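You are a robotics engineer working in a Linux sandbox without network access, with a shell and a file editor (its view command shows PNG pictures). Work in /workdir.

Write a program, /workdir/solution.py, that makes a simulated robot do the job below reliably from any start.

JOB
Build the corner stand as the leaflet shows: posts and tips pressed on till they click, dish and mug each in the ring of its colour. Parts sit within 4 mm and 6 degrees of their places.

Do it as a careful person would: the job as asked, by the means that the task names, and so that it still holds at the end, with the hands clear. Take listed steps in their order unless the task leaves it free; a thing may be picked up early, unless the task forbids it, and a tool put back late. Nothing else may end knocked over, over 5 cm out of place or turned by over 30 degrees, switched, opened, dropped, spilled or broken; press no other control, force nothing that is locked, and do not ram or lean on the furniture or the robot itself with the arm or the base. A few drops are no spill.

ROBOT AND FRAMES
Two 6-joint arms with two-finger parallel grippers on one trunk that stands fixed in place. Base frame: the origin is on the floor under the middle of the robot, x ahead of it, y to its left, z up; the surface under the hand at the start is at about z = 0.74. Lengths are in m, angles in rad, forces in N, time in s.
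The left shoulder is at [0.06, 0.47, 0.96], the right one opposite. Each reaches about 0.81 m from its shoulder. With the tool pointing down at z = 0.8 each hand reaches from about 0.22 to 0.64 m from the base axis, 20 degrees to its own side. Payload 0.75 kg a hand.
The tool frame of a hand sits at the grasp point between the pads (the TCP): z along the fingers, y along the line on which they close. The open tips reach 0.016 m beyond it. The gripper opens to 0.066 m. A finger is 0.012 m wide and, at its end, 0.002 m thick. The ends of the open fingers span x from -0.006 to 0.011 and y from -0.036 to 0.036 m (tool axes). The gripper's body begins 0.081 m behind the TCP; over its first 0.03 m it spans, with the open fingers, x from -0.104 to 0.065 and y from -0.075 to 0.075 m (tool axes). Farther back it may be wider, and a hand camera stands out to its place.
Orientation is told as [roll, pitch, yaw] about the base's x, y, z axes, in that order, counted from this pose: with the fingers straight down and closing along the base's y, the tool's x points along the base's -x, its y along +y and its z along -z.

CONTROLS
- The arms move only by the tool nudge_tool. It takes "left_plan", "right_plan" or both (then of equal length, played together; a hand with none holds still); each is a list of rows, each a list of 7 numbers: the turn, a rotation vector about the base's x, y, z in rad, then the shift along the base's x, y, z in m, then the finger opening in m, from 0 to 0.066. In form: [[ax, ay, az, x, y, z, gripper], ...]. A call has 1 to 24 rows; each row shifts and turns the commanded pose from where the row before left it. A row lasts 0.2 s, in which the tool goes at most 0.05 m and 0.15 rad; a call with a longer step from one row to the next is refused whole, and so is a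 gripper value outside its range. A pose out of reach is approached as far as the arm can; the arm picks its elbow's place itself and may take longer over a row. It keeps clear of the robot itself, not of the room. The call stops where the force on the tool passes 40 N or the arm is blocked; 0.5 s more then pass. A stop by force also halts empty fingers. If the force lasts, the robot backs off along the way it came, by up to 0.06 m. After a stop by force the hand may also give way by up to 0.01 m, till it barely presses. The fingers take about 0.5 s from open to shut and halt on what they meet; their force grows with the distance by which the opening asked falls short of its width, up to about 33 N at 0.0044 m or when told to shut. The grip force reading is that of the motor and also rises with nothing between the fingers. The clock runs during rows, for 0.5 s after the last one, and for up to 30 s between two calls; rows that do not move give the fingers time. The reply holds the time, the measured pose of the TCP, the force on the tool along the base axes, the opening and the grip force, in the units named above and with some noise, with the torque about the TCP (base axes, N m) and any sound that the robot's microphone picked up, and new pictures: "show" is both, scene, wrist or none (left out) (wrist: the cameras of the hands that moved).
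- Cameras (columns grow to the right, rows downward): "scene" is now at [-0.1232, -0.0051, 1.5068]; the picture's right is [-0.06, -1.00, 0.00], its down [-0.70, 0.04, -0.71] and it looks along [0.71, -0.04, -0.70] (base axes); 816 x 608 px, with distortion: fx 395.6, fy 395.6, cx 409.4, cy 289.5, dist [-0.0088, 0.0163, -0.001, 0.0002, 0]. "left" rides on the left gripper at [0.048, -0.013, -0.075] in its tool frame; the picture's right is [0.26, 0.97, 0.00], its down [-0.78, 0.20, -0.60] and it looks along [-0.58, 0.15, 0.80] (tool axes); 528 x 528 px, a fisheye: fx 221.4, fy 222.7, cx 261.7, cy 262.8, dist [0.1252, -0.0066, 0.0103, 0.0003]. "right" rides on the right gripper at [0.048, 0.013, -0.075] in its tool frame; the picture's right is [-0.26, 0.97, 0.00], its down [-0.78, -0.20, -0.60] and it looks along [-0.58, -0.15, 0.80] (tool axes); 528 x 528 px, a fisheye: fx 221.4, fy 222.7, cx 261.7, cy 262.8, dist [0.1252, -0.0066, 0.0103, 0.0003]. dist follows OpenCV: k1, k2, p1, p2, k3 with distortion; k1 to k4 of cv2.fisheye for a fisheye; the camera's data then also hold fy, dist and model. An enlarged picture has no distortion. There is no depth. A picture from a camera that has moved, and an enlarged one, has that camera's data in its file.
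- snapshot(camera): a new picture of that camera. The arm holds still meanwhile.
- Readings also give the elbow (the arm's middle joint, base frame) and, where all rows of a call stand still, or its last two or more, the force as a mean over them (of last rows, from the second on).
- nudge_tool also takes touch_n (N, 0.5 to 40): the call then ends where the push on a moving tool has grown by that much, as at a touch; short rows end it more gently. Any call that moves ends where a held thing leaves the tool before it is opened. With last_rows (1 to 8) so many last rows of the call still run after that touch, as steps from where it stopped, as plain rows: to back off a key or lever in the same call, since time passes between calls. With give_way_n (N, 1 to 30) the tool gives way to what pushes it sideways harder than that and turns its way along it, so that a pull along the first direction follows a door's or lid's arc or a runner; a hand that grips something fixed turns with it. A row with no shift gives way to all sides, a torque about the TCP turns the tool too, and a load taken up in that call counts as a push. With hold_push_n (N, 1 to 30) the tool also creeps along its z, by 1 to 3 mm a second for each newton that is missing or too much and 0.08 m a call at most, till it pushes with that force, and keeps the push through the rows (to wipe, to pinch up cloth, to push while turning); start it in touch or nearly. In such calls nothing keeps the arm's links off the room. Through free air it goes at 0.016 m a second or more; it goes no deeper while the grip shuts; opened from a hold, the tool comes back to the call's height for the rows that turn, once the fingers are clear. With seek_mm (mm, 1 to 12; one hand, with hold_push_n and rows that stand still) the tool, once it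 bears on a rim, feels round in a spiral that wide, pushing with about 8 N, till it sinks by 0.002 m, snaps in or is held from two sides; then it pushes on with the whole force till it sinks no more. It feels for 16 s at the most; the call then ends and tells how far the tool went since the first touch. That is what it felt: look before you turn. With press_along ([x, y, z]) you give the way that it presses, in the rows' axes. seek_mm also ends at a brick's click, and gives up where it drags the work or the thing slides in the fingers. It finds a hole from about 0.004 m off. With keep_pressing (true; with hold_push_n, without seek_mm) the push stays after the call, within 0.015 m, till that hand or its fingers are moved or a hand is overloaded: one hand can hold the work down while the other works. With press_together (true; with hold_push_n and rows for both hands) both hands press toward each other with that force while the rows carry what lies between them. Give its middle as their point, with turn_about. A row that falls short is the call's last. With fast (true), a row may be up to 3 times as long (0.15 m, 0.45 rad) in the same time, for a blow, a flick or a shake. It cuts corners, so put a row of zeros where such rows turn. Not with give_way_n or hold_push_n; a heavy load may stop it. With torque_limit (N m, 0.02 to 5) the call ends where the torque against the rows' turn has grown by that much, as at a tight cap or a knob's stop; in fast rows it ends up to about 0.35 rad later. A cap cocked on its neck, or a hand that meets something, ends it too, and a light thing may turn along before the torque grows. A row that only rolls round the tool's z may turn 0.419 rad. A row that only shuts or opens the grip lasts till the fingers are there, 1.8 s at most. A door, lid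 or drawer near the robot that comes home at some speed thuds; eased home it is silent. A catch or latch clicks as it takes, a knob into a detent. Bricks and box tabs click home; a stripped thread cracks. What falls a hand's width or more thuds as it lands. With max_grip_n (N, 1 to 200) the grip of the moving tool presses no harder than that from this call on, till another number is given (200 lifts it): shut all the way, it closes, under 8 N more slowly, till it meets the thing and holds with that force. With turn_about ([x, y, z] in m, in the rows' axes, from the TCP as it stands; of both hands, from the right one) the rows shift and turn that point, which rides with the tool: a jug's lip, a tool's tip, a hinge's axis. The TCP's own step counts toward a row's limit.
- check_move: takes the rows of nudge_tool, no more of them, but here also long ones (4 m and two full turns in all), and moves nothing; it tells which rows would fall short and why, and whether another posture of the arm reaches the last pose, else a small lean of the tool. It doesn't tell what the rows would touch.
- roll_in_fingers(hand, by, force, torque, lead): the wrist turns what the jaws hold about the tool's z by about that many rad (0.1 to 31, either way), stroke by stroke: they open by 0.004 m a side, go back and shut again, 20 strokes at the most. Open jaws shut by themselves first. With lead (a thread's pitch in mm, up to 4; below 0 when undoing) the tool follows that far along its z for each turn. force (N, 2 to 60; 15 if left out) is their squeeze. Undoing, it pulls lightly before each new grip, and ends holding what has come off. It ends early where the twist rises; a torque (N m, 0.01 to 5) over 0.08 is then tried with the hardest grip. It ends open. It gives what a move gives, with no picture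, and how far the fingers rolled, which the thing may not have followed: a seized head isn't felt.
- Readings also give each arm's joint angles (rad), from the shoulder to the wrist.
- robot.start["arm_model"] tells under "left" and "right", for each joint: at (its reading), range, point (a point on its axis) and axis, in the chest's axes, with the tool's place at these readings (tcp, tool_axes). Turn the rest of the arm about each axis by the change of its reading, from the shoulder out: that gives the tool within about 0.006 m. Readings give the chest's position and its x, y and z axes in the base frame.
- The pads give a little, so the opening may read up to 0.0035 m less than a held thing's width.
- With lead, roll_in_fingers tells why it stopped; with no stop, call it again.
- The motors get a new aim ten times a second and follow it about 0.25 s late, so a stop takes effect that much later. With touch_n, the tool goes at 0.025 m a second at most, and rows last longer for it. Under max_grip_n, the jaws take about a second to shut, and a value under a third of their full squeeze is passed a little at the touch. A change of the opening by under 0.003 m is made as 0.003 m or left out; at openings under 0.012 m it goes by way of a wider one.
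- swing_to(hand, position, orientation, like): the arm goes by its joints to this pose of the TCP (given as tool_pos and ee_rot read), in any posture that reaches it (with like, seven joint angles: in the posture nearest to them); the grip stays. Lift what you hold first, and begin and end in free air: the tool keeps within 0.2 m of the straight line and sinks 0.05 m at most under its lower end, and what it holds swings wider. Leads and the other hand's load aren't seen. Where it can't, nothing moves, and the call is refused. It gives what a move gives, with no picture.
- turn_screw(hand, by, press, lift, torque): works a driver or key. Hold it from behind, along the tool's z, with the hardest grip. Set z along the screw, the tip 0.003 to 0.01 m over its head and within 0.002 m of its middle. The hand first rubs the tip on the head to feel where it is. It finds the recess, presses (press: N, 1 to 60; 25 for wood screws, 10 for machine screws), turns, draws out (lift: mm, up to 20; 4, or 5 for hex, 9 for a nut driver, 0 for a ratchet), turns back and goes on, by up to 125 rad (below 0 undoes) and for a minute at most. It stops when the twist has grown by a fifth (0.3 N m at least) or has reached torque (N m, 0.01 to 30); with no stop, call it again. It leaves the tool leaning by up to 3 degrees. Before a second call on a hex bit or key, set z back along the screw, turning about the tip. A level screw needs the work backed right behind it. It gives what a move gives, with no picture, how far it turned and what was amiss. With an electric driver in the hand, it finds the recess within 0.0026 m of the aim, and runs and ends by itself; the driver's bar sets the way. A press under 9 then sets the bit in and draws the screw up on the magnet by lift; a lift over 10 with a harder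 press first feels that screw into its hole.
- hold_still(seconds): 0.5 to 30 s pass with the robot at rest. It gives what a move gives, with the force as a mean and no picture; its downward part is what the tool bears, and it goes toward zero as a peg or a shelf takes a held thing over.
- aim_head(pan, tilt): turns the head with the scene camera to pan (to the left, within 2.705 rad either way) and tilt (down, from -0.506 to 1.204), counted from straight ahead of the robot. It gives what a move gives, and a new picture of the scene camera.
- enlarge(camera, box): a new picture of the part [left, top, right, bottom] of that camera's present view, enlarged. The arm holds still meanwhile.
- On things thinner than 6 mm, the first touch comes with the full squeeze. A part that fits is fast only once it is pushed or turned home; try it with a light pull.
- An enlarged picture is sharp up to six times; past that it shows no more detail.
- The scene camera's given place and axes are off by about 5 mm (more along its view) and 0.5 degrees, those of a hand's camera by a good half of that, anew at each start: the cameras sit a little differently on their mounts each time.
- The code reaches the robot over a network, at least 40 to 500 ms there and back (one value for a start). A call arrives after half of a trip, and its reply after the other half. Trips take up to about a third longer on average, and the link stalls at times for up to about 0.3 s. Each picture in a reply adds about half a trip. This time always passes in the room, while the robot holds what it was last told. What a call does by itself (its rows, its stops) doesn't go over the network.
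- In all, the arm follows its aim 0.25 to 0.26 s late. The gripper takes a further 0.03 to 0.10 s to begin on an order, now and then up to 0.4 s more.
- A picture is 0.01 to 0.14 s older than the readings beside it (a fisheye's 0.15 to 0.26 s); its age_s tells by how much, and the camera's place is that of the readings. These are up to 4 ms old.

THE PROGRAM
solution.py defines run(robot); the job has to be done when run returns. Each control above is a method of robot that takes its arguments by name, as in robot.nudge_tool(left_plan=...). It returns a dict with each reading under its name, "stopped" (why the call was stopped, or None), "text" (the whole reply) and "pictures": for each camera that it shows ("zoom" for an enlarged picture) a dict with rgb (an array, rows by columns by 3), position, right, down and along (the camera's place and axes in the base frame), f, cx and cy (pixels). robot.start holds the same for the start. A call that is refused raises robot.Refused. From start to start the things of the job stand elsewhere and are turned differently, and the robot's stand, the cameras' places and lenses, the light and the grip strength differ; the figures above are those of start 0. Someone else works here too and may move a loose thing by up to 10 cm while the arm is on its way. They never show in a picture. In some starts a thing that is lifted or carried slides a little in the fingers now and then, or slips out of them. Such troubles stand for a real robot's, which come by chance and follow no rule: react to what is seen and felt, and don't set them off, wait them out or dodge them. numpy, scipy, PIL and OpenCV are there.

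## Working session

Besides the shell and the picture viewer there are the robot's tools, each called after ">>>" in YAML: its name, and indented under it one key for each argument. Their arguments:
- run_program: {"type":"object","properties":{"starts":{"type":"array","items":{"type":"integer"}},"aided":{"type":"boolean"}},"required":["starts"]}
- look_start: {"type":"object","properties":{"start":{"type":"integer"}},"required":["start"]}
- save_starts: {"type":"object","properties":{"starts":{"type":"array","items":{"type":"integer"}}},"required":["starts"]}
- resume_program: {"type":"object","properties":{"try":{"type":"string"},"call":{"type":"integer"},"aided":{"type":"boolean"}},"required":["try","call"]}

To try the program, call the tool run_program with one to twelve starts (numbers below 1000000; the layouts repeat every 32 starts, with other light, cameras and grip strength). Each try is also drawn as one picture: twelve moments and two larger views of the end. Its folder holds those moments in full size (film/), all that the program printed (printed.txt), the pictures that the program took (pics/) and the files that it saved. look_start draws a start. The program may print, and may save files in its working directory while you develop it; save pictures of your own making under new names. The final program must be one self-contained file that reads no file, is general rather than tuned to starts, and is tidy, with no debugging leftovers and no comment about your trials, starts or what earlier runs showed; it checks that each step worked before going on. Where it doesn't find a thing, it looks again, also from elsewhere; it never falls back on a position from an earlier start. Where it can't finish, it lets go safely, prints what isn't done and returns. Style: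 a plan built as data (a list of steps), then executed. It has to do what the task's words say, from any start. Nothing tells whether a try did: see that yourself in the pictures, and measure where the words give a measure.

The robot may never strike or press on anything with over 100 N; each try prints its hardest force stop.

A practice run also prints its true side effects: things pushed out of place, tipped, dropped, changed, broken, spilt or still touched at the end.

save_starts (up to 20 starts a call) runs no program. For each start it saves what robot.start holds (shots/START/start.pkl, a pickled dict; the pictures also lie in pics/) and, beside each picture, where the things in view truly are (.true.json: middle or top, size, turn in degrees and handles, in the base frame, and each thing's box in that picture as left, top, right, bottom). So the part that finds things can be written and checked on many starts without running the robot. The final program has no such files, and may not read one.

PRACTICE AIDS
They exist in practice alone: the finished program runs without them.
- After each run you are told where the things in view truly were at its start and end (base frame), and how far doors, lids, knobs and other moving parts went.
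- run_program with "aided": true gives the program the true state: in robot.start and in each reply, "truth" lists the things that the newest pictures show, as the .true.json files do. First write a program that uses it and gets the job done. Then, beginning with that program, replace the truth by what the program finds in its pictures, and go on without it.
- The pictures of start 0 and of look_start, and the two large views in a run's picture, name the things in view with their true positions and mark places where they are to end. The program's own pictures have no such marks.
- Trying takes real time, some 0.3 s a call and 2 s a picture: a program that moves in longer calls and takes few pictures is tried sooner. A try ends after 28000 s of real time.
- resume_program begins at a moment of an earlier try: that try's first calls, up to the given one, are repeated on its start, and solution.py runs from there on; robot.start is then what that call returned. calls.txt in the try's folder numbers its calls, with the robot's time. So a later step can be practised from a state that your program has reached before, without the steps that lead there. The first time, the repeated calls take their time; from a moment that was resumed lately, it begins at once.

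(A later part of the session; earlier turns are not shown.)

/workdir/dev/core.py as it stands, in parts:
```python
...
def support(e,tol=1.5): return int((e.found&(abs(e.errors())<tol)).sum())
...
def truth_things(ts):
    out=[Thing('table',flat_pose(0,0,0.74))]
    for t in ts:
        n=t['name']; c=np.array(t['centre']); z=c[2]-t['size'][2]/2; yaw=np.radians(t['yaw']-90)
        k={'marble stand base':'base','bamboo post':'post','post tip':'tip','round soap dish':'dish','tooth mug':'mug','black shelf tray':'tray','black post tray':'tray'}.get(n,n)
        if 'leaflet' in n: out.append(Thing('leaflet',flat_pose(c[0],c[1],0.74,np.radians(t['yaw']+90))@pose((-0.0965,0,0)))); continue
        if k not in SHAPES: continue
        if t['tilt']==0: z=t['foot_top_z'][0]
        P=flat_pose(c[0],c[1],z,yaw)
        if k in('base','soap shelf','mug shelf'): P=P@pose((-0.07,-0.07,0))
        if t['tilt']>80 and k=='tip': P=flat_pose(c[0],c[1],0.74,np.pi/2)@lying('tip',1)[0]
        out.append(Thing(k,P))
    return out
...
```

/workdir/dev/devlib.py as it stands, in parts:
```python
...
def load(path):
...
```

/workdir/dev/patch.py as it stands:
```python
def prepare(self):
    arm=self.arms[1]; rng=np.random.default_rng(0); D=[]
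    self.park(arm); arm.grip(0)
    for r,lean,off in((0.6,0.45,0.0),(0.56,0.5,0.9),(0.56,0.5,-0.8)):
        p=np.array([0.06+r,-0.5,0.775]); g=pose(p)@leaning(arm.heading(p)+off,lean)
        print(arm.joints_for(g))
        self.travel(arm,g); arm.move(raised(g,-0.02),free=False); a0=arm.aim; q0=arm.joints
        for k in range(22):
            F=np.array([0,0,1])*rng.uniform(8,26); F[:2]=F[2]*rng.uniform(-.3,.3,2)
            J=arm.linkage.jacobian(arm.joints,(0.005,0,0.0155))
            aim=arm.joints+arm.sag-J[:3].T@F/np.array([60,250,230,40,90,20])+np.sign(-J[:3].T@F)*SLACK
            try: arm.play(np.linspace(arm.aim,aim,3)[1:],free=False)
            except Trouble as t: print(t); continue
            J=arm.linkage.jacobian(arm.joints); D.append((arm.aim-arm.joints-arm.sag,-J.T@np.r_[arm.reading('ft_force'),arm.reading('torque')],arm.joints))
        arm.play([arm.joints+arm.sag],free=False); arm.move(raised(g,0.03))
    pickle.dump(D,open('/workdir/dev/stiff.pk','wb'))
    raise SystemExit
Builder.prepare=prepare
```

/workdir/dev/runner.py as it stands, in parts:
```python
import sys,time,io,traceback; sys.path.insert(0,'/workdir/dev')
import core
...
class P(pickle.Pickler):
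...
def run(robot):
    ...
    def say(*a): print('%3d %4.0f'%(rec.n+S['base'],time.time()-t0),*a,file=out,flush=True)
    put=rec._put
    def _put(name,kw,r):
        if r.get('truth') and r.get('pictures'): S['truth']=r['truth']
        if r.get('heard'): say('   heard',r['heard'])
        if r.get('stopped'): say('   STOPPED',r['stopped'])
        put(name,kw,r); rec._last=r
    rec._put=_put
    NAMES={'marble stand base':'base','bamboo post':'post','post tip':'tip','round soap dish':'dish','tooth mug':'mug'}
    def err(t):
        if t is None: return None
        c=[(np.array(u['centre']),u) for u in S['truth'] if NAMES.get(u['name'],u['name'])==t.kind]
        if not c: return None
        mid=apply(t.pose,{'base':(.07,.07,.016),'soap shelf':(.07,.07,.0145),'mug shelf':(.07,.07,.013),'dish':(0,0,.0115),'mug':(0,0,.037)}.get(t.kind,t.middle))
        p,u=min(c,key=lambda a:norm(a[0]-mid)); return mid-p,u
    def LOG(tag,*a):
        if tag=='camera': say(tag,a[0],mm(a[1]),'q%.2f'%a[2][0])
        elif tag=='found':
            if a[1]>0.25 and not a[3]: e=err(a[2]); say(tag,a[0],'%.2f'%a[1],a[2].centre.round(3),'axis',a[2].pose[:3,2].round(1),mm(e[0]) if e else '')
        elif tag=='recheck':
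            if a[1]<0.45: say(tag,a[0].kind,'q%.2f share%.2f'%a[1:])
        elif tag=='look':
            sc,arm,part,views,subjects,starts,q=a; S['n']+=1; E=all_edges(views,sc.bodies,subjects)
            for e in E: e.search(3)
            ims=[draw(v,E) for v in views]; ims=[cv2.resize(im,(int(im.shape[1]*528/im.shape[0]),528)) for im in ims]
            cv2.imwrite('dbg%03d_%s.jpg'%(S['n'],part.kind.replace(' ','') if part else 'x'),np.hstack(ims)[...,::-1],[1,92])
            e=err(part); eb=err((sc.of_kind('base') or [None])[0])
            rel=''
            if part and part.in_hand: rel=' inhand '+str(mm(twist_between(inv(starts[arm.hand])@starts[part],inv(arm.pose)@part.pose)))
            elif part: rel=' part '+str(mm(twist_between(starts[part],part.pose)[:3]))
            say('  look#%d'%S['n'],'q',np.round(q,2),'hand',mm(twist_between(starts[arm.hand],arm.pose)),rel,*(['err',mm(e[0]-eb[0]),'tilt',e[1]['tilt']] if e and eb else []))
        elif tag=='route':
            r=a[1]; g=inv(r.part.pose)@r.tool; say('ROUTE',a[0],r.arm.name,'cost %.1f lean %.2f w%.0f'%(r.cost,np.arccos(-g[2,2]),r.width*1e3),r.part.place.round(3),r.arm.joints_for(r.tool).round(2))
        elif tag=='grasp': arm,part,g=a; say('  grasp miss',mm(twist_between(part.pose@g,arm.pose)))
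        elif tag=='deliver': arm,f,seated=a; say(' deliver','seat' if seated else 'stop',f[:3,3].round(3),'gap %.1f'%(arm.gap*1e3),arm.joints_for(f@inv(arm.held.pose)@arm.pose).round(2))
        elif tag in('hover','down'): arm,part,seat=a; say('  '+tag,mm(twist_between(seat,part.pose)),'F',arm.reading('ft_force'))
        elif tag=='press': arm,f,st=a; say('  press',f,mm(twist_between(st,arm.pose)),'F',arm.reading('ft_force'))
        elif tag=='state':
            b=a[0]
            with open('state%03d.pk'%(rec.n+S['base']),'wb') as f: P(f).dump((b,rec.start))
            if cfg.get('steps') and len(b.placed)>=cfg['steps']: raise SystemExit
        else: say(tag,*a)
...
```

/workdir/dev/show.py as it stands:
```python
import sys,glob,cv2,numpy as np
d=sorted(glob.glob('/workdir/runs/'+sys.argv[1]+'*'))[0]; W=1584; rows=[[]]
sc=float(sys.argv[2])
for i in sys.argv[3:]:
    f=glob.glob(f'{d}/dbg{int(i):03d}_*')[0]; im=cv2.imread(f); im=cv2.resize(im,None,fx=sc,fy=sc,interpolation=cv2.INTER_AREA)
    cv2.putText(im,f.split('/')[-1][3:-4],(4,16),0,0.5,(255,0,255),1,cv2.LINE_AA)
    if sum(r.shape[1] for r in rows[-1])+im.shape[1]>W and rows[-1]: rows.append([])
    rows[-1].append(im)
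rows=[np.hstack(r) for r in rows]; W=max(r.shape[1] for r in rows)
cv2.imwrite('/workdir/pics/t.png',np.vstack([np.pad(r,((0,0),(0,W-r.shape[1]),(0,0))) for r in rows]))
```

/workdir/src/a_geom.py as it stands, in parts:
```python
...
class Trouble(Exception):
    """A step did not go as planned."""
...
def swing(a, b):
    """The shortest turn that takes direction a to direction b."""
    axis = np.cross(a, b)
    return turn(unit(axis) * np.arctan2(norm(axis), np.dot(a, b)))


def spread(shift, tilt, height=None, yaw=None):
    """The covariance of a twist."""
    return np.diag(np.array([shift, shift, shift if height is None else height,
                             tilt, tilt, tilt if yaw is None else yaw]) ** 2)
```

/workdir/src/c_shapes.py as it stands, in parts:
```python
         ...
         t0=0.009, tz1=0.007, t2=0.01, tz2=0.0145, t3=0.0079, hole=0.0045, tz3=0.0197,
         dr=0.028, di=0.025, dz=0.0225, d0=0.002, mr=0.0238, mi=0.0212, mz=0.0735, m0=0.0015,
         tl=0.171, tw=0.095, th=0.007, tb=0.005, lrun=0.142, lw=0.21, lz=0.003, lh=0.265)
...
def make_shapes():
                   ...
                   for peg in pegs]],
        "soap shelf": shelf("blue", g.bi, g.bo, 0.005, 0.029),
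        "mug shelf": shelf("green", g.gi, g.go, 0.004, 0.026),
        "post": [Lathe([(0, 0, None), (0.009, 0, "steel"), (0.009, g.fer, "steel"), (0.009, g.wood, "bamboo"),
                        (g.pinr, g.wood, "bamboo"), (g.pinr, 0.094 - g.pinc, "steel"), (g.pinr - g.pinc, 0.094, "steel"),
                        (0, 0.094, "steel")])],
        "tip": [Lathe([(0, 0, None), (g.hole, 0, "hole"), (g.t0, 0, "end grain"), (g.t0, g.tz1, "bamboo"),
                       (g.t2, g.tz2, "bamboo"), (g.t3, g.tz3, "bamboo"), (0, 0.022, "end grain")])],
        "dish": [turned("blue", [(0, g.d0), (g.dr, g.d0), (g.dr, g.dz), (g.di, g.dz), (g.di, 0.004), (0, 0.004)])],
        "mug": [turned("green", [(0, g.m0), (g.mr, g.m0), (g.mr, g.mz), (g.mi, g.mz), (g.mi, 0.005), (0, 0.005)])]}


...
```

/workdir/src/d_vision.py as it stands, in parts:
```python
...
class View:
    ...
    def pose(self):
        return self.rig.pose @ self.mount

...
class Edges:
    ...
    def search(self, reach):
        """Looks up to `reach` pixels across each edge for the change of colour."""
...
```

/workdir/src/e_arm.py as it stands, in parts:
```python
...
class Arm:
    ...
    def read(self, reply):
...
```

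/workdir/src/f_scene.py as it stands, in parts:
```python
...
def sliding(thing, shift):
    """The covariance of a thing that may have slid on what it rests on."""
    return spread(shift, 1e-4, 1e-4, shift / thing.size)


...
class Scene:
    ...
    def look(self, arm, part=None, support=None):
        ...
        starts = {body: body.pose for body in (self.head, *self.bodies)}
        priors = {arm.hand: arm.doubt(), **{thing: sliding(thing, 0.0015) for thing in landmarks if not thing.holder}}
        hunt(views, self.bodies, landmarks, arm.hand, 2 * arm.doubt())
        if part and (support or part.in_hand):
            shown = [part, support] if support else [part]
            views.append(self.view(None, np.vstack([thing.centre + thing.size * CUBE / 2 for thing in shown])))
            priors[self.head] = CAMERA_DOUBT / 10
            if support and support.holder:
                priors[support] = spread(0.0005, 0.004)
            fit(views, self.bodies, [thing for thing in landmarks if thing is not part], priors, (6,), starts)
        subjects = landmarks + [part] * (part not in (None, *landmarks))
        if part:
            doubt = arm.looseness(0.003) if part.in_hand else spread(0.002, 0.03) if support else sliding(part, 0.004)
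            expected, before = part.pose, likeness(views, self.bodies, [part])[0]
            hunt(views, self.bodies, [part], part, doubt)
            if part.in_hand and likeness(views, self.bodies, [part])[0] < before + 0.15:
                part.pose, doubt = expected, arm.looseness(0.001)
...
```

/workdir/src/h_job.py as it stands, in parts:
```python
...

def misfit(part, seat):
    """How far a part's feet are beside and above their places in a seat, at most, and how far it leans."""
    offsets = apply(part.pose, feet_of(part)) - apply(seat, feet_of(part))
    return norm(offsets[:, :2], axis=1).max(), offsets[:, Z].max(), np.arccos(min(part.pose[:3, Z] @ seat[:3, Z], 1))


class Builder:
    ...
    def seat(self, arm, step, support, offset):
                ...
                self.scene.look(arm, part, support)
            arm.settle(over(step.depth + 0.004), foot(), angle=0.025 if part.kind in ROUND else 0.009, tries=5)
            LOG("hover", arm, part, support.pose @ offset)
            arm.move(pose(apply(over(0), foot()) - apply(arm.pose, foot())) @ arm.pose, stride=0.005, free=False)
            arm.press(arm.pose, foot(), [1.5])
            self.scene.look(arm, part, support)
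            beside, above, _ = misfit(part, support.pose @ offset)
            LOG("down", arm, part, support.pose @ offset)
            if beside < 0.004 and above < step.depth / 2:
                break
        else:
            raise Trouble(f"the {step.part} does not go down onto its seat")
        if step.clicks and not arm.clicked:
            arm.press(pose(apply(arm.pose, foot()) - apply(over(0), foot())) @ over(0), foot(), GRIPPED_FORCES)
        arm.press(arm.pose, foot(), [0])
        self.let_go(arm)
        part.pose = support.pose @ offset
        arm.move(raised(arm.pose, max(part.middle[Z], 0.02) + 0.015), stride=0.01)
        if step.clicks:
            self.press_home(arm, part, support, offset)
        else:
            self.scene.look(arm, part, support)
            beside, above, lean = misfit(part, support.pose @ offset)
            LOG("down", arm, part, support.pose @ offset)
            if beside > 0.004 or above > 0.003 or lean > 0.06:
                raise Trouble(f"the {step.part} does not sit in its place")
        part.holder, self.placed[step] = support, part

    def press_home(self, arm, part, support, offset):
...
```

View /workdir/pics/t.png

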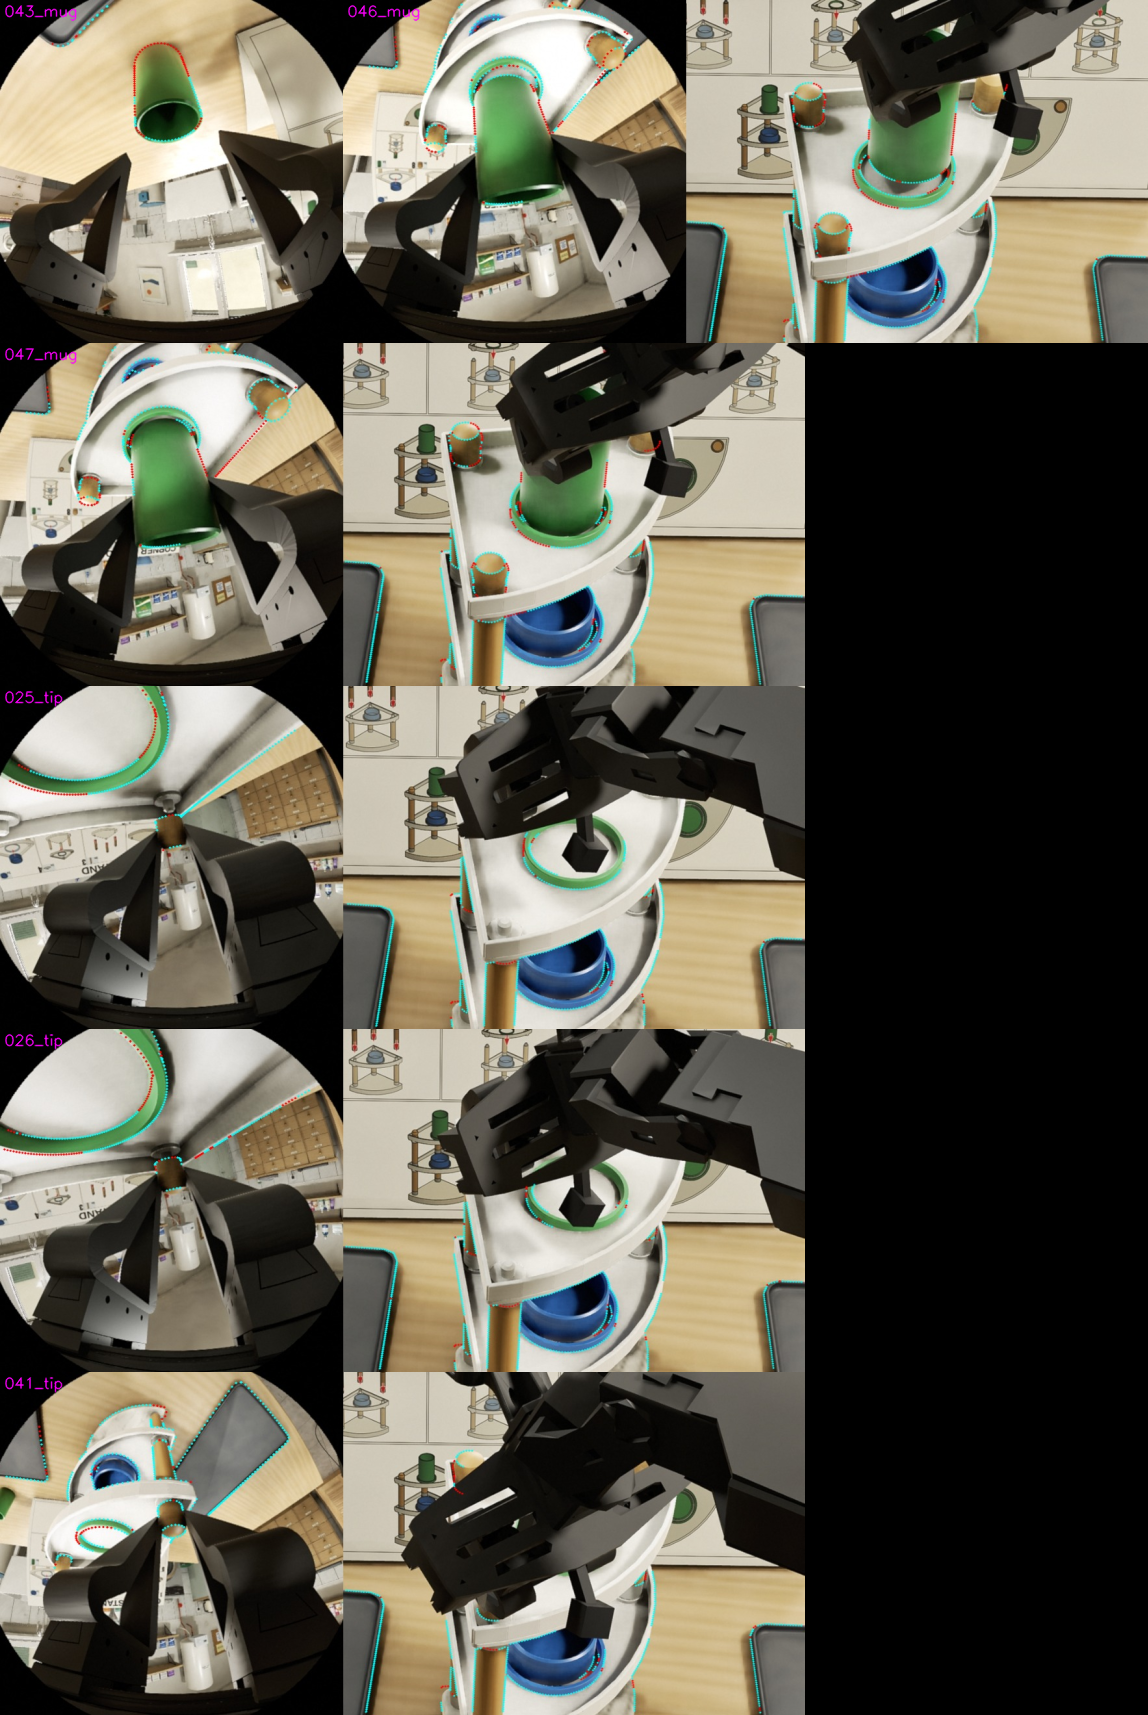

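```bash
cd /workdir && python3 - <<'EOF'
import json,glob
t=json.load(open(glob.glob('shots/0/pics/*scene.true.json')[0]))
for u in (t if isinstance(t,list) else t['things']):
    if u['name'] in('tooth mug','round soap dish','mug shelf','soap shelf'): print({k:v for k,v in u.items() if k in('name','size','foot_top_z')})
s=open('dev/runner.py').read()
s=s.replace("            for e in E: e.search(3)\n","""            for e in E: e.search(3)
            if cfg.get('dump'):
                keep=[(v.rgb,v.gradients) for v in views]
                for v in views: v.rgb=cv2.imencode('.png',v.rgb.astype(np.uint8))[1]; v.gradients={}
                with open('look%03d.pk'%S['n'],'wb') as f: P(f).dump((sc,arm,part,views,subjects))
                for v,(a_,b_) in zip(views,keep): v.rgb,v.gradients=a_,b_
""")
open('dev/runner.py','w').write(s)
EOF
grep -n "class Rec" -A22 dev/devlib.py; df -h /workdir | tail -1; du -sh runs
```

```text
{'name': 'soap shelf', 'size': [0.14, 0.14, 0.029], 'foot_top_z': [0.745, 0.774]}
{'name': 'mug shelf', 'size': [0.14, 0.14, 0.026], 'foot_top_z': [0.745, 0.771]}
{'name': 'round soap dish', 'size': [0.056, 0.056, 0.024], 'foot_top_z': [0.745, 0.769]}
{'name': 'tooth mug', 'size': [0.048, 0.048, 0.075], 'foot_top_z': [0.74, 0.815]}
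77:class Rec:
78-    """wraps the robot and logs calls + replies (pictures as png bytes)"""
79-    def __init__(s, robot, name='log.pkl'):
80-        s._r=robot; s.start=robot.start; s.Refused=robot.Refused; s._f=open(name,'wb'); s.n=0
81-        s._put('start',{},robot.start)
82-    def _put(s,name,kw,r):
83-        import cv2
84-        r=dict(r); r['pictures']={k:{**v,'rgb':cv2.imencode('.jpg',v['rgb'],[1,97])[1]} for k,v in r.get('pictures',{}).items()}
85-        pickle.dump((name,kw,r),s._f); s._f.flush()
86-    def __getattr__(s,name):
87-        def call(**kw):
88-            r=getattr(s._r,name)(**kw); s.n+=1; s._put(name,kw,r); return r
89-        return call
90-def load(path):
91-    import cv2
92-    out=[]
93-    with open(path,'rb') as f:
94-        while True:
95-            try: n,kw,r=pickle.load(f)
96-            except EOFError: break
97-            for v in r['pictures'].values(): v['rgb']=cv2.imdecode(v['rgb'],1)
98-            out.append((n,kw,r))
99-    return out
/dev/vda        252G  2.3G   79G   3% /
720M	runs
```

```bash
cd /workdir && cat > dev/sub.py <<'EOF'
def sub(path, a, b):
    path='/workdir/'+path; s=open(path).read(); assert s.count(a)==1, (path,s.count(a),a); open(path,'w').write(s.replace(a,b))
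def between(path, a, b, new):
    path='/workdir/'+path; s=open(path).read(); i=s.index(a); j=s.index(b,i+1) if b else len(s); open(path,'w').write(s[:i]+new+s[j:])
EOF
cat > dev/brief.sh <<'EOF'
#!/bin/bash
# brief.sh RUNPREFIX : compact log
for d in /workdir/runs/$1*; do echo "== $d"; python3 - $d <<'PY'
import sys,re
last=''; out=[]; qs=[]
def flush():
    global qs
    if out: print(' | '.join(out)+('  minq %.2f/%.2f n%d'%(min(q[0] for q in qs),min(q[1] for q in qs),len(qs)) if qs else '')); out.clear()
    qs=[]
L=open(sys.argv[1]+'/dev.log').read().split('\n')
for i,l in enumerate(L):
    m=re.match(r'\s*(\d+)\s+(\d+)\s+(.*)',l)
    if not m:
        if l: flush(); print(l)
        continue
    n,t,r=m.groups(); r=re.sub(r'\s+',' ',r).replace('[ ','[')
    if r.startswith('look#'):
        q=re.search(r'q \[([-\d. ]+)\]',r).group(1).split(); qs.append([float(x) for x in q]); last=r.split()[0][4:]
    elif r.startswith('ROUTE'): flush(); m=re.match(r'ROUTE (.*) on the .* (left|right) cost ([\d.]+) lean ([\d.]+)',r); out.append('%s t%s %s %s %s c%s l%s'%(n,t,last,*[g for g in (m[1],m[2][0],m[3],m[4])]))
    elif r.startswith('deliver'): out.append(r.split()[1])
    elif r.startswith('down'): v=re.search(r'\[([^\]]*)\]',r).group(1).split(); out.append('d(%.1f,%s)'%((float(v[0])**2+float(v[1])**2)**.5,v[2]))
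    elif r.startswith('heard'):
        nx=re.search(r'press ([\d.]+)',L[i+1]); out.append(r[6:]+('@'+nx[1] if nx else ''))
    elif r.startswith(('PRINT','STOPPED','Traceback','end','ASIDE')): out.append('**%s %s %s'%(n,last,r)); flush()
flush()
PY
done
EOF
chmod +x dev/brief.sh; dev/brief.sh 022; python3 - <<'EOF'
import sys; sys.path.insert(0,'/workdir/dev')
from sub import *
sub('src/c_shapes.py','mr=0.0238, mi=0.0212,','db=0.028, mb=0.0212, mr=0.0238, mi=0.0212,')
sub('src/c_shapes.py','[(0, g.m0), (g.mr, g.m0), (g.mr, g.mz), (g.mi, g.mz), (g.mi, 0.005), (0, 0.005)]','[(0, g.m0), (g.mb, g.m0), (g.mr, g.mz), (g.mi, g.mz), (g.mb - 0.0025, 0.005), (0, 0.005)]')
sub('src/c_shapes.py','[(0, g.d0), (g.dr, g.d0), (g.dr, g.dz), (g.di, g.dz), (g.di, 0.004), (0, 0.004)]','[(0, g.d0), (g.db, g.d0), (g.dr, g.dz), (g.di, g.dz), (g.db - 0.003, 0.004), (0, 0.004)]')
sub('src/f_scene.py','priors[support] = spread(0.0005, 0.004)','priors[support] = sliding(support, 0.0005)')
sub('src/h_job.py','above < step.depth / 2','above < step.depth - 0.003')
sub('src/h_job.py','''                raise Trouble(f"the {step.part} does not sit in its place")
''','''                raise Trouble(f"the {step.part} does not sit in its place")
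            part.pose = resting(part.pose, (support.pose @ offset)[2, 3])
''')
sub('src/h_job.py','''def misfit(''','''def resting(frame, height):
    """The nearest upright pose at a height."""
    return pose((*frame[:2, 3], height), swing(frame[:3, Z], UP) @ frame[:3, :3])


def misfit(''')
EOF
echo '{"dump":1}' > dev/cfg.json
```

```text
== /workdir/runs/022_start0
272 t1  post r c0.8 l0.50 | seat | d(0.7,1.5) | d(0.9,-0.8) | snap@20.0  minq 0.81/0.52 n7
329 t109 #7 post r c0.6 l0.40 | seat | d(0.1,3.9) | snap@18.0  minq 0.83/0.59 n6
373 t195 #13 mug shelf l c0.9 l0.40 | seat | d(1.9,1.9) | d(1.1,-1.4)  minq 0.87/0.60 n7
415 t286 #20 tip r c4.4 l1.00 | seat | d(2.2,4.2) | snap@13.0  minq 0.68/0.41 n6
460 t388 #26 tip r c0.9 l0.60 | seat | d(0.6,4.7) | d(0.7,4.4) | snap@18.0  minq 0.77/0.68 n9
521 t547 #35 tip r c1.0 l0.50 | seat | d(1.7,3.6) | snap@10.5  minq 0.87/0.79 n6
559 t656 #41 mug r c0.5 l0.60 | seat | **591 #47 PRINT mug on the mug shelf: the right camera does not show the mug where expected  minq 0.51/0.27 n6
seat | **618 #51 PRINT mug on the mug shelf: the right camera does not show the mug where expected  minq 0.76/0.30 n4
seat | **645 #55 PRINT mug on the mug shelf: the right camera does not show the mug where expected  minq 0.77/0.26 n4
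**651 #55 end
```

>>> run_program:
  starts: [1,5]
  aided: true

```text
start 1: the program ran to its end; ended at 360 s after 155 calls; force stops 0; side effects: none; picture: runs/023_start1/film.png
truly, at the start (base frame, m): marble stand base middle [0.416, 0.098, 0.756], turned -92.0 degrees; soap shelf middle [0.346, 0.3, 0.759], turned -90.0 degrees; mug shelf middle [0.516, 0.301, 0.758], turned -90.0 degrees; round soap dish middle [0.644, -0.24, 0.752], turned -125.0 degrees; tooth mug middle [0.54, -0.179, 0.782], turned -33.0 degrees; bamboo post middle [0.475, -0.125, 0.792], turned -92.0 degrees; bamboo post middle [0.473, -0.18, 0.792], turned -92.0 degrees; bamboo post middle [0.472, -0.235, 0.792], turned -92.0 degrees; bamboo post middle [0.41, -0.123, 0.792], turned -92.0 degrees; bamboo post middle [0.408, -0.178, 0.792], turned -92.0 degrees; bamboo post middle [0.407, -0.233, 0.792], turned -92.0 degrees; post tip middle [0.39, -0.049, 0.751], turned -67.0 degrees; post tip middle [0.296, -0.057, 0.751], turned 66.0 degrees; post tip middle [0.364, -0.196, 0.756], turned 75.0 degrees; black post tray middle [0.438, -0.179, 0.747], turned -92.0 degrees; black shelf tray middle [0.431, 0.301, 0.745], turned -90.0 degrees
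truly, at the end (base frame, m): marble stand base middle [0.416, 0.098, 0.756], turned -92.0 degrees; soap shelf middle [0.345, 0.3, 0.759], turned -90.0 degrees; mug shelf middle [0.515, 0.301, 0.758], turned -90.0 degrees; round soap dish middle [0.644, -0.24, 0.752], turned -125.0 degrees; tooth mug middle [0.54, -0.178, 0.782], turned -33.0 degrees; bamboo post middle [0.432, 0.386, 0.759], turned -91.0 degrees; bamboo post middle [0.473, -0.179, 0.792], turned -92.0 degrees; bamboo post middle [0.471, -0.234, 0.792], turned -92.0 degrees; bamboo post middle [0.342, 0.494, 0.749], turned 143.0 degrees; bamboo post middle [0.408, -0.177, 0.792], turned -92.0 degrees; bamboo post middle [0.406, -0.232, 0.792], turned -92.0 degrees; post tip middle [0.39, -0.049, 0.751], turned -67.0 degrees; post tip middle [0.296, -0.057, 0.751], turned 66.0 degrees; post tip middle [0.364, -0.195, 0.756], turned 75.0 degrees; black shelf tray middle [0.43, 0.301, 0.745], turned -90.0 degrees
post on the base: the left camera does not show the post where expected
post on the base: the left camera does not show the post where expected
post on the base: the left camera does not show the post where expected

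start 5: the program ran to its end; ended at 1122 s after 738 calls; force stops 0; side effects: none; picture: runs/023_start5/film.png
truly, at the start (base frame, m): marble stand base middle [0.426, 0.139, 0.756], turned -85.0 degrees; soap shelf middle [0.366, 0.357, 0.759], turned -88.0 degrees; mug shelf middle [0.536, 0.364, 0.758], turned -88.0 degrees; round soap dish middle [0.563, -0.067, 0.757], turned -90.0 degrees; tooth mug middle [0.531, -0.144, 0.782], turned 175.0 degrees; bamboo post middle [0.48, -0.055, 0.792], turned -90.0 degrees; bamboo post middle [0.48, -0.11, 0.792], turned -90.0 degrees; bamboo post middle [0.48, -0.165, 0.792], turned -90.0 degrees; bamboo post middle [0.415, -0.055, 0.792], turned -90.0 degrees; bamboo post middle [0.415, -0.11, 0.792], turned -90.0 degrees; bamboo post middle [0.415, -0.165, 0.792], turned -90.0 degrees; post tip middle [0.483, 0.015, 0.751], turned 82.0 degrees; post tip middle [0.3, 0.012, 0.751], turned 97.0 degrees; post tip middle [0.426, 0.01, 0.751], turned -148.0 degrees; black post tray middle [0.445, -0.11, 0.747], turned -90.0 degrees; black shelf tray middle [0.451, 0.361, 0.745], turned -88.0 degrees
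truly, at the end (base frame, m): marble stand base middle [0.426, 0.139, 0.756], turned -85.0 degrees; soap shelf middle [0.427, 0.14, 0.86], turned -85.0 degrees; mug shelf middle [0.428, 0.14, 0.96], turned -85.0 degrees; round soap dish middle [0.434, 0.147, 0.871], turned -1.0 degrees; tooth mug middle [0.434, 0.148, 0.999], turned -94.0 degrees; bamboo post middle [0.369, 0.191, 0.909], turned -9.0 degrees; bamboo post middle [0.487, 0.091, 0.807], turned -39.0 degrees; bamboo post middle [0.369, 0.19, 0.807], turned 46.0 degrees; bamboo post middle [0.487, 0.092, 0.909], turned 31.0 degrees; post tip middle [0.487, 0.092, 0.976], turned 26.0 degrees; post tip middle [0.479, 0.201, 0.976], turned 129.0 degrees; post tip middle [0.37, 0.191, 0.976], turned -29.0 degrees; black shelf tray middle [0.451, 0.361, 0.745], turned -88.0 degrees
post on the base: the left camera does not show the post where expected
dish on the soap shelf: the dish does not sit in its place
```

```bash
cd /workdir && dev/brief.sh 023
```

```text
== /workdir/runs/023_start1
30 t120 #4 post l c1.6 l0.70 | seat | d(1.5,6.8) | **79 #11 PRINT post on the base: the left camera does not show the post where expected  minq 0.61/-0.03 n7
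86 t264 #11 post l c2.7 l0.80 | seat | **106 #14 PRINT post on the base: the left camera does not show the post where expected  minq 0.76/0.31 n3
seat | d(2.2,6.9) | **148 #19 PRINT post on the base: the left camera does not show the post where expected  minq 0.59/-0.03 n5
**155 #19 end
== /workdir/runs/023_start5
28 t118 #4 post l c1.7 l0.70 | seat | **48 #7 PRINT post on the base: the left camera does not show the post where expected  minq 0.73/0.34 n3
seat | d(0.7,1.8) | snap@5.5  minq 0.89/0.36 n4
78 t228 #11 post l c0.4 l0.50 | seat | d(1.9,-0.3) | snap@13.0  minq 0.80/0.51 n6
121 t308 #17 post l c1.4 l0.60 | seat | d(0.7,1.1) | snap@5.5  minq 0.76/0.42 n6
157 t380 #23 soap shelf l c0.3 l0.10 | seat | d(0.3,1.9) | d(0.3,1.9)  minq 0.86/0.95 n7
192 t450 #30 dish r c7.3 l0.40 | stop  minq 0.77/0.57 n4
217 t507 #34 dish l c0.5 l0.05 | seat | d(0.7,1.5) | d(2.6,-2.3) | **255 #41 PRINT dish on the soap shelf: the dish does not sit in its place  minq 0.82/0.57 n7
261 t598 #41 dish l c0.3 l0.05 | seat | d(0.1,1.8) | d(1.7,-0.8)  minq 0.88/0.46 n7
298 t674 #48 post l c2.4 l0.80 | seat | d(0.1,0.3) | snap@18.0  minq 0.76/0.72 n6
343 t770 #54 post r c1.6 l0.80 | seat | d(0.8,-0.7) | snap@8.0  minq 0.73/0.65 n6
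385 t860 #60 post r c3.3 l0.90 | seat | d(0.7,6.4) | d(0.8,0.1) | d(0.6,0.3) | d(0.9,0.1) | snap@20.0  minq 0.80/0.59 n9
469 t1035 #69 mug shelf l c0.2 l0.10 | seat | d(0.6,0.8) | d(0.6,0.6)  minq 0.85/0.90 n7
509 t1109 #76 tip l c0.3 l0.20 | seat | d(0.7,3.6) | d(0.3,0.7) | snap@12.0  minq 0.82/0.47 n7
570 t1222 #83 tip l c4.0 l0.70 | seat | d(1.6,4.6) | d(1.3,2.) | snap@24.0  minq 0.79/0.45 n7
632 t1351 #90 tip l c3.0 l0.10 | seat | d(0.8,2.7) | snap@15.5  minq 0.82/0.45 n6
679 t1451 #96 mug r c2.6 l1.00 | seat | d(1.1,6.8) | d(2.8,2.9) | d(3.8,2.3) | **738 #106 end  minq 0.71/0.36 n10
```

```bash
cd /workdir && sed 's/  */ /g' runs/023_start1/dev.log | grep -v found | cut -c1-170 | sed -n 1,42p; python3 dev/show.py 023_start1 0.65 7 9 10 11 14 
```

```text
 6 15 camera left [ 0.9 0.3 1.1 0.1 -0. -0.2] q0.94
 7 17 camera right [ 3.2 0.4 -2. 0.1 0. -0.2] q0.91
 18 91 look#1 q [0.69 1. ] hand [-2.4 12.6 -4.3 -2.1 0.4 1.3] 
 21 97 look#2 q [0.6 1. ] hand [ 2.3 -4.9 3.3 1. 0.3 0.2] 
 27 112 look#3 q [0.84 1. ] hand [ 5.6 7.3 -2.8 -3.7 -2.9 5.9] 
 30 118 look#4 q [0.72 1. ] hand [ 1.4 -1.3 2.2 0.3 0.3 0.2] 
 30 120 ROUTE post on the base left cost 1.6 lean 0.70 w18 [ 0.412 -0.118 0.745] [-1.03 -0.39 0.76 -0.1 0.51 0.19]
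 36 138 look#5 q [0.75 0.67] hand [ 1.6 -2.7 -1.4 0.7 0.3 -0. ] part [ 1.5 -0.3 0. ] err [ 73.5 -206. -5. ] tilt 0
 39 143 look#6 q [0.75 0.74] hand [ 0.4 0. 0. 0. -0. 0.1] part [ 0.1 -0.1 -0.1] err [ 73.6 -206.1 -5.1] tilt 0
 42 147 grasp miss [-0.4 -0.3 -1. -0.1 0.1 -0. ]
 44 151 deliver seat [0.401 0.366 0.765] gap 16.4 [-0.09 -0.77 1.43 -0.38 1.52 2.67]
 49 165 look#7 q [0.77 0.56] hand [-4.7 0.2 -3. -0.3 -2.3 1.2] inhand [ 1.9 -1.7 -3. -1.3 -3.1 -1.3] err [ 66.5 -201.5 -9.1] tilt 4
 53 174 look#8 q [0.75 0.64] hand [ 0.2 0.8 -0.2 -0.1 -0.1 0.1] inhand [-5. 1.3 2.3 -0.4 -1.7 0.4] err [ 64.5 -202.5 -8. ] tilt 2
 57 181 look#9 q [0.74 0.7 ] hand [-0. 0.2 -0.2 0. 0. 0.1] inhand [ 0.4 -0.2 -1.6 0.2 1.6 -0. ] err [ 65. -202.2 -7.4] tilt 2
 60 187 hover [ 0.3 0.6 15.1 -0.3 -0.8 0.3] F [-1.2 -0.2 0.4]
 62 192 press 1.5 [ 0. 0. 0. -0.1 -0. -0. ] F [2.2 0.6 7.5]
 65 198 look#10 q [0.74 0.78] hand [ 0.1 0. 0.3 -0.2 0. -0. ] inhand [-0.6 -0.3 0.5 -0.1 -0.5 -1.1] err [ 65.4 -202.9 -7.2] tilt 1
 65 198 down [ 1.5 -0.1 6.8 -0.6 -0.4 1.6] F [1.7 0. 8.1]
 66 201 press 3.0 [-0.4 0.6 -0.2 -0.3 -0.1 0.4] F [-1.8 0.4 7.8]
 67 203 press 5.5 [-0.4 0.6 -0.2 -0.3 -0.1 0.4] F [-1.3 0.2 8.6]
 68 205 press 8.0 [-0.2 0.8 -0.4 0. 0.2 -0.1] F [ 1.3 0.8 13.7]
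 69 207 press 10.5 [ 0.4 1.1 -0.6 0.1 0. -0.1] F [ 2.3 0.1 14.9]
 70 209 press 13.0 [ 1.5 1.8 -1.6 0.3 -0.3 -0. ] F [ 3.4 1.5 13.7]
 71 211 press 15.5 [ 1.6 1.6 -2.4 0.3 -0.4 0.1] F [ 3. 1. 15.]
 72 214 press 18.0 [-0.3 0.9 -6.5 0.2 0.1 -0.2] F [ 2.3 0.4 14.5]
 73 217 press 0 [-0.2 0.1 0.2 0. 0. 0.1] F [ 0.5 -1.3 0.1]
 79 226 look#11 q [ 0.61 -0.03] hand [-0.3 0. 0.8 -0.2 0.4 0.1] part [ 2.7 -3.2 -0.8] err [ 34.4 -260. 50.1] tilt 102
 79 226 PRINT post on the base: the left camera does not show the post where expected
 86 240 recheck post q-0.01 share0.81
 86 264 ROUTE post on the base left cost 2.7 lean 0.80 w18 [ 0.477 -0.116 0.745] [-0.95 -0.28 0.58 -0.19 0.48 0.28]
 90 290 look#12 q [0.78 0.72] hand [-1.6 0.1 -1.7 0.4 0.3 -0.3] part [ 0.8 -1. -0. ] err [ 74.2 -203.7 -4.8] tilt 0
 93 294 look#13 q [0.78 0.78] hand [-0.1 -0.1 0. 0. 0.1 -0. ] part [-0.1 0.1 0. ] err [ 74.2 -203.6 -4.8] tilt 0
 99 303 grasp miss [-2.6 0.9 -4.1 0.5 0.3 0. ]
101 308 deliver seat [0.4 0.367 0.765] gap 16.4 [-0.08 -0.68 1.32 -0.4 1.65 2.67]
106 324 look#14 q [0.76 0.31] hand [-1.3 0.2 2.5 0.9 0.1 0.3] inhand [-1.9 0.5 0.9 -0.5 -1.8 0.6] err [ 64.3 -207.5 -6.9] tilt 5
106 324 PRINT post on the base: the left camera does not show the post where expected
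113 370 deliver seat [0.399 0.368 0.765] gap 16.4 [-0.07 -0.68 1.33 -0.39 1.65 2.67]
119 411 look#15 q [0.73 0.35] hand [ 0.7 2.6 2.7 0.6 -0.2 0.2] inhand [-2.2 0.3 2.2 -0.1 -1.9 0.1] err [ 66.3 -206.9 -7.9] tilt 7
123 419 look#16 q [0.71 0.4 ] hand [ 0.2 0.7 0.3 -0.3 -0.2 0.2] inhand [-0.3 -0. 0.6 0. -0.1 0. ] err [ 66.8 -206.7 -7.5] tilt 3
127 427 look#17 q [0.71 0.43] hand [-0.1 0.2 0.4 -0. 0. 0. ] inhand [ 0. 0.1 0.1 0. 0.7 -0. ] err [ 66.6 -205.9 -6.9] tilt 3
129 431 hover [-0.2 0.3 15.6 0.3 -0.7 0.1] F [ 0.2 -1. 0.3]
131 436 press 1.5 [-0. 0.1 0. -0.2 0. -0.1] F [2.3 1.6 8. ]
```

View /workdir/pics/t.png

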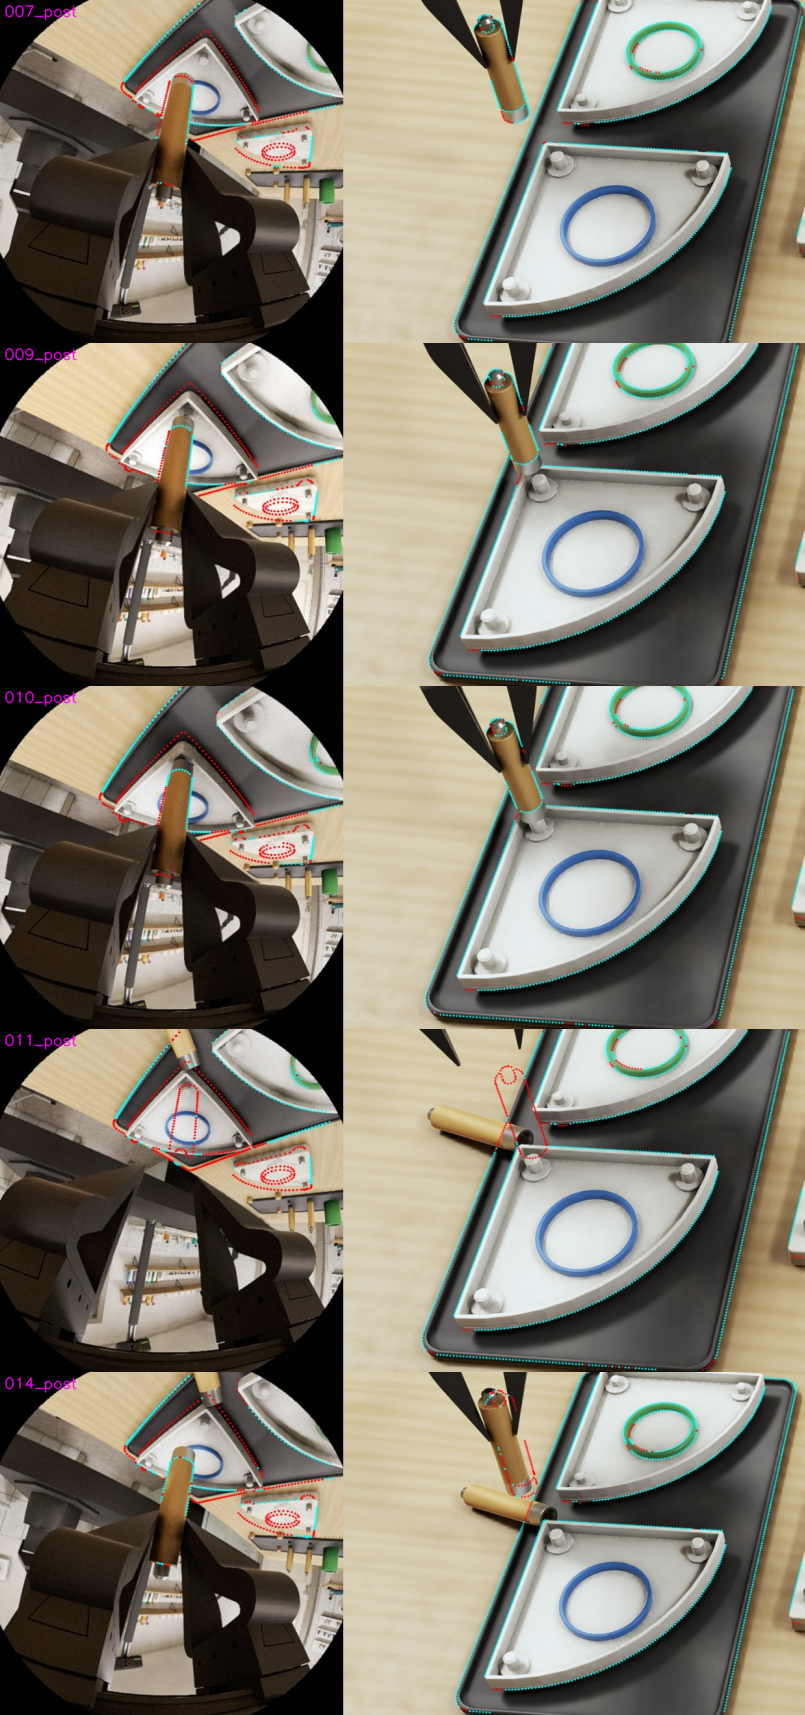

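```bash
cd /workdir && grep found runs/023_start1/dev.log | sed 's/  */ /g' | head -24 | cut -c1-120; cat dev/t8.py; cat dev/both.sh
```

```text
 11 28 found tray 0.83 [0.423 0.31 0.745] axis [0. 0. 1.] 
 11 28 found tray 0.76 [ 0.431 -0.168 0.746] axis [-0. -0. 1.] 
 11 31 found leaflet 0.87 [0.714 0.11 0.874] axis [0. 0. 1.] 
 11 31 found leaflet 0.48 [0.297 0.153 0.874] axis [-0. -0. 1.] 
 11 31 found leaflet 0.44 [ 0.301 -0.277 0.874] axis [ 0. -0. 1.] 
 11 31 found leaflet 0.42 [ 0.299 -0.065 0.874] axis [0. 0. 1.] 
 11 31 found leaflet 0.40 [0.295 0.384 0.874] axis [-0. -0. 1.] 
 11 31 found leaflet 0.37 [0.296 0.237 0.874] axis [0. 0. 1.] 
 11 47 found base 0.96 [0.347 0.309 0.762] axis [ 0. -0. 1.] [-69.1 211. 4.9]
 11 47 found mug shelf 0.93 [0.515 0.309 0.758] axis [ 0. -0. 1.] [-1.1 8.5 -0.1]
 11 47 found base 0.90 [0.416 0.104 0.757] axis [-0. -0. 1.] [-0.2 5.6 0.1]
 11 47 found mug shelf 0.55 [0.412 0.103 0.753] axis [ 0. -0. 1.] [-104.1 -198.3 -5. ]
 11 47 found soap shelf 0.52 [0.412 0.103 0.755] axis [-0. 0. 1.] [ 65.9 -197.3 -4.5]
 11 47 found base 0.28 [0.27 0.189 0.757] axis [ 0. -0. 1.] [-146.4 90.6 -0. ]
 11 50 found post 0.67 [ 0.409 -0.229 0.792] axis [0. 0. 1.] [2.5 4.4 0.1]
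 11 50 found post 0.66 [ 0.475 -0.23 0.792] axis [0. 0. 1.] [3.4 5.1 0. ]
 11 50 found post 0.65 [ 0.416 -0.119 0.792] axis [ 0. -0. 1.] [ 6. 4.1 -0. ]
 11 50 found post 0.57 [ 0.482 -0.12 0.792] axis [-0. 0. 1.] [7.3 4.5 0. ]
 11 50 found post 0.55 [ 0.411 -0.173 0.792] axis [-0. 0. 1.] [2.6 4.5 0. ]
 11 50 found post 0.42 [ 0.476 -0.175 0.792] axis [-0. 0. 1.] [ 3.2 5.1 -0. ]
 11 51 found mug 0.85 [ 0.542 -0.172 0.783] axis [-0. 0. 1.] [1.7 6.9 0. ]
 11 52 found dish 0.67 [ 0.649 -0.233 0.752] axis [0. 0. 1.] [ 4.6 6.8 -0.6]
 14 83 found tip 0.83 [ 0.366 -0.191 0.756] axis [-0. 0. 1.] [1.6 4.5 0.1]
 14 83 found tip 0.82 [ 0.296 -0.053 0.751] axis [ 0. -0. 1.] [-0.1 4.1 -0. ]
import sys,time; sys.path.insert(0,'/workdir/dev')
import core
from core import *
out={}
for s in map(int,sys.argv[1:]):
    L=load(f'/workdir/runs/014_start{s}/log.pkl')
    class R: start=L[3][2]
    sc=Scene(R,[]); head=sc.head
    full=View(L[3][2]['pictures']['scene'],head); zooms=[View(L[i][2]['pictures']['zoom'],head) for i in(4,5)]
    truth=truth_things(L[3][2]['truth']); log={}
    def LOG(tag,kind,q,t,ov):
        d,u=min([(norm((u.centre-t.centre)[:2]),u) for u in truth if u.kind==kind]+[(9,None)],key=lambda a:a[0])
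        ang=0 if u is None or kind=='tray' else (np.degrees(np.arccos(np.clip(u.pose[:3,2]@t.pose[:3,2],-1,1))) if kind in ROUND else np.degrees(norm(twist_between(u.pose,t.pose)[3:])))
        log.setdefault(kind,[]).append(('%s%.2f%s'%('' if d<0.035 or u is None else 'X',q,'' if ang<25 or d>0.035 else 'a'),ov))
    core.LOG=LOG
    t0=time.time(); sc.search([full]+zooms)
    print(s,'%.0fs'%(time.time()-t0),' | '.join(k+' '+' '.join([a for a,o in v if not o][:STOCK[k]+1]+['('+a+')' for a,o in v if o and a.endswith('a')][:1]) for k,v in log.items()),flush=True)
    pickle.dump((head.pose,[(t.kind,t.pose) for t in sc.things]),open(f'/workdir/dev/found{s}.pk','wb'))
#!/bin/bash
# both.sh script a b c d ... : runs the script on the starts in two processes
export OMP_NUM_THREADS=1 OPENBLAS_NUM_THREADS=1
s=$1; shift; n=$(( ($#+1)/2 ))
python3 $s "${@:1:$n}" > /tmp/a.txt 2>&1 &
python3 $s "${@:$((n+1))}" > /tmp/b.txt 2>&1; wait; cat /tmp/a.txt /tmp/b.txt
```

```bash
cd /workdir && python3 dev/show.py 023_start5 0.65 7 8 41 106 83 89
```

```text
(no output)
```

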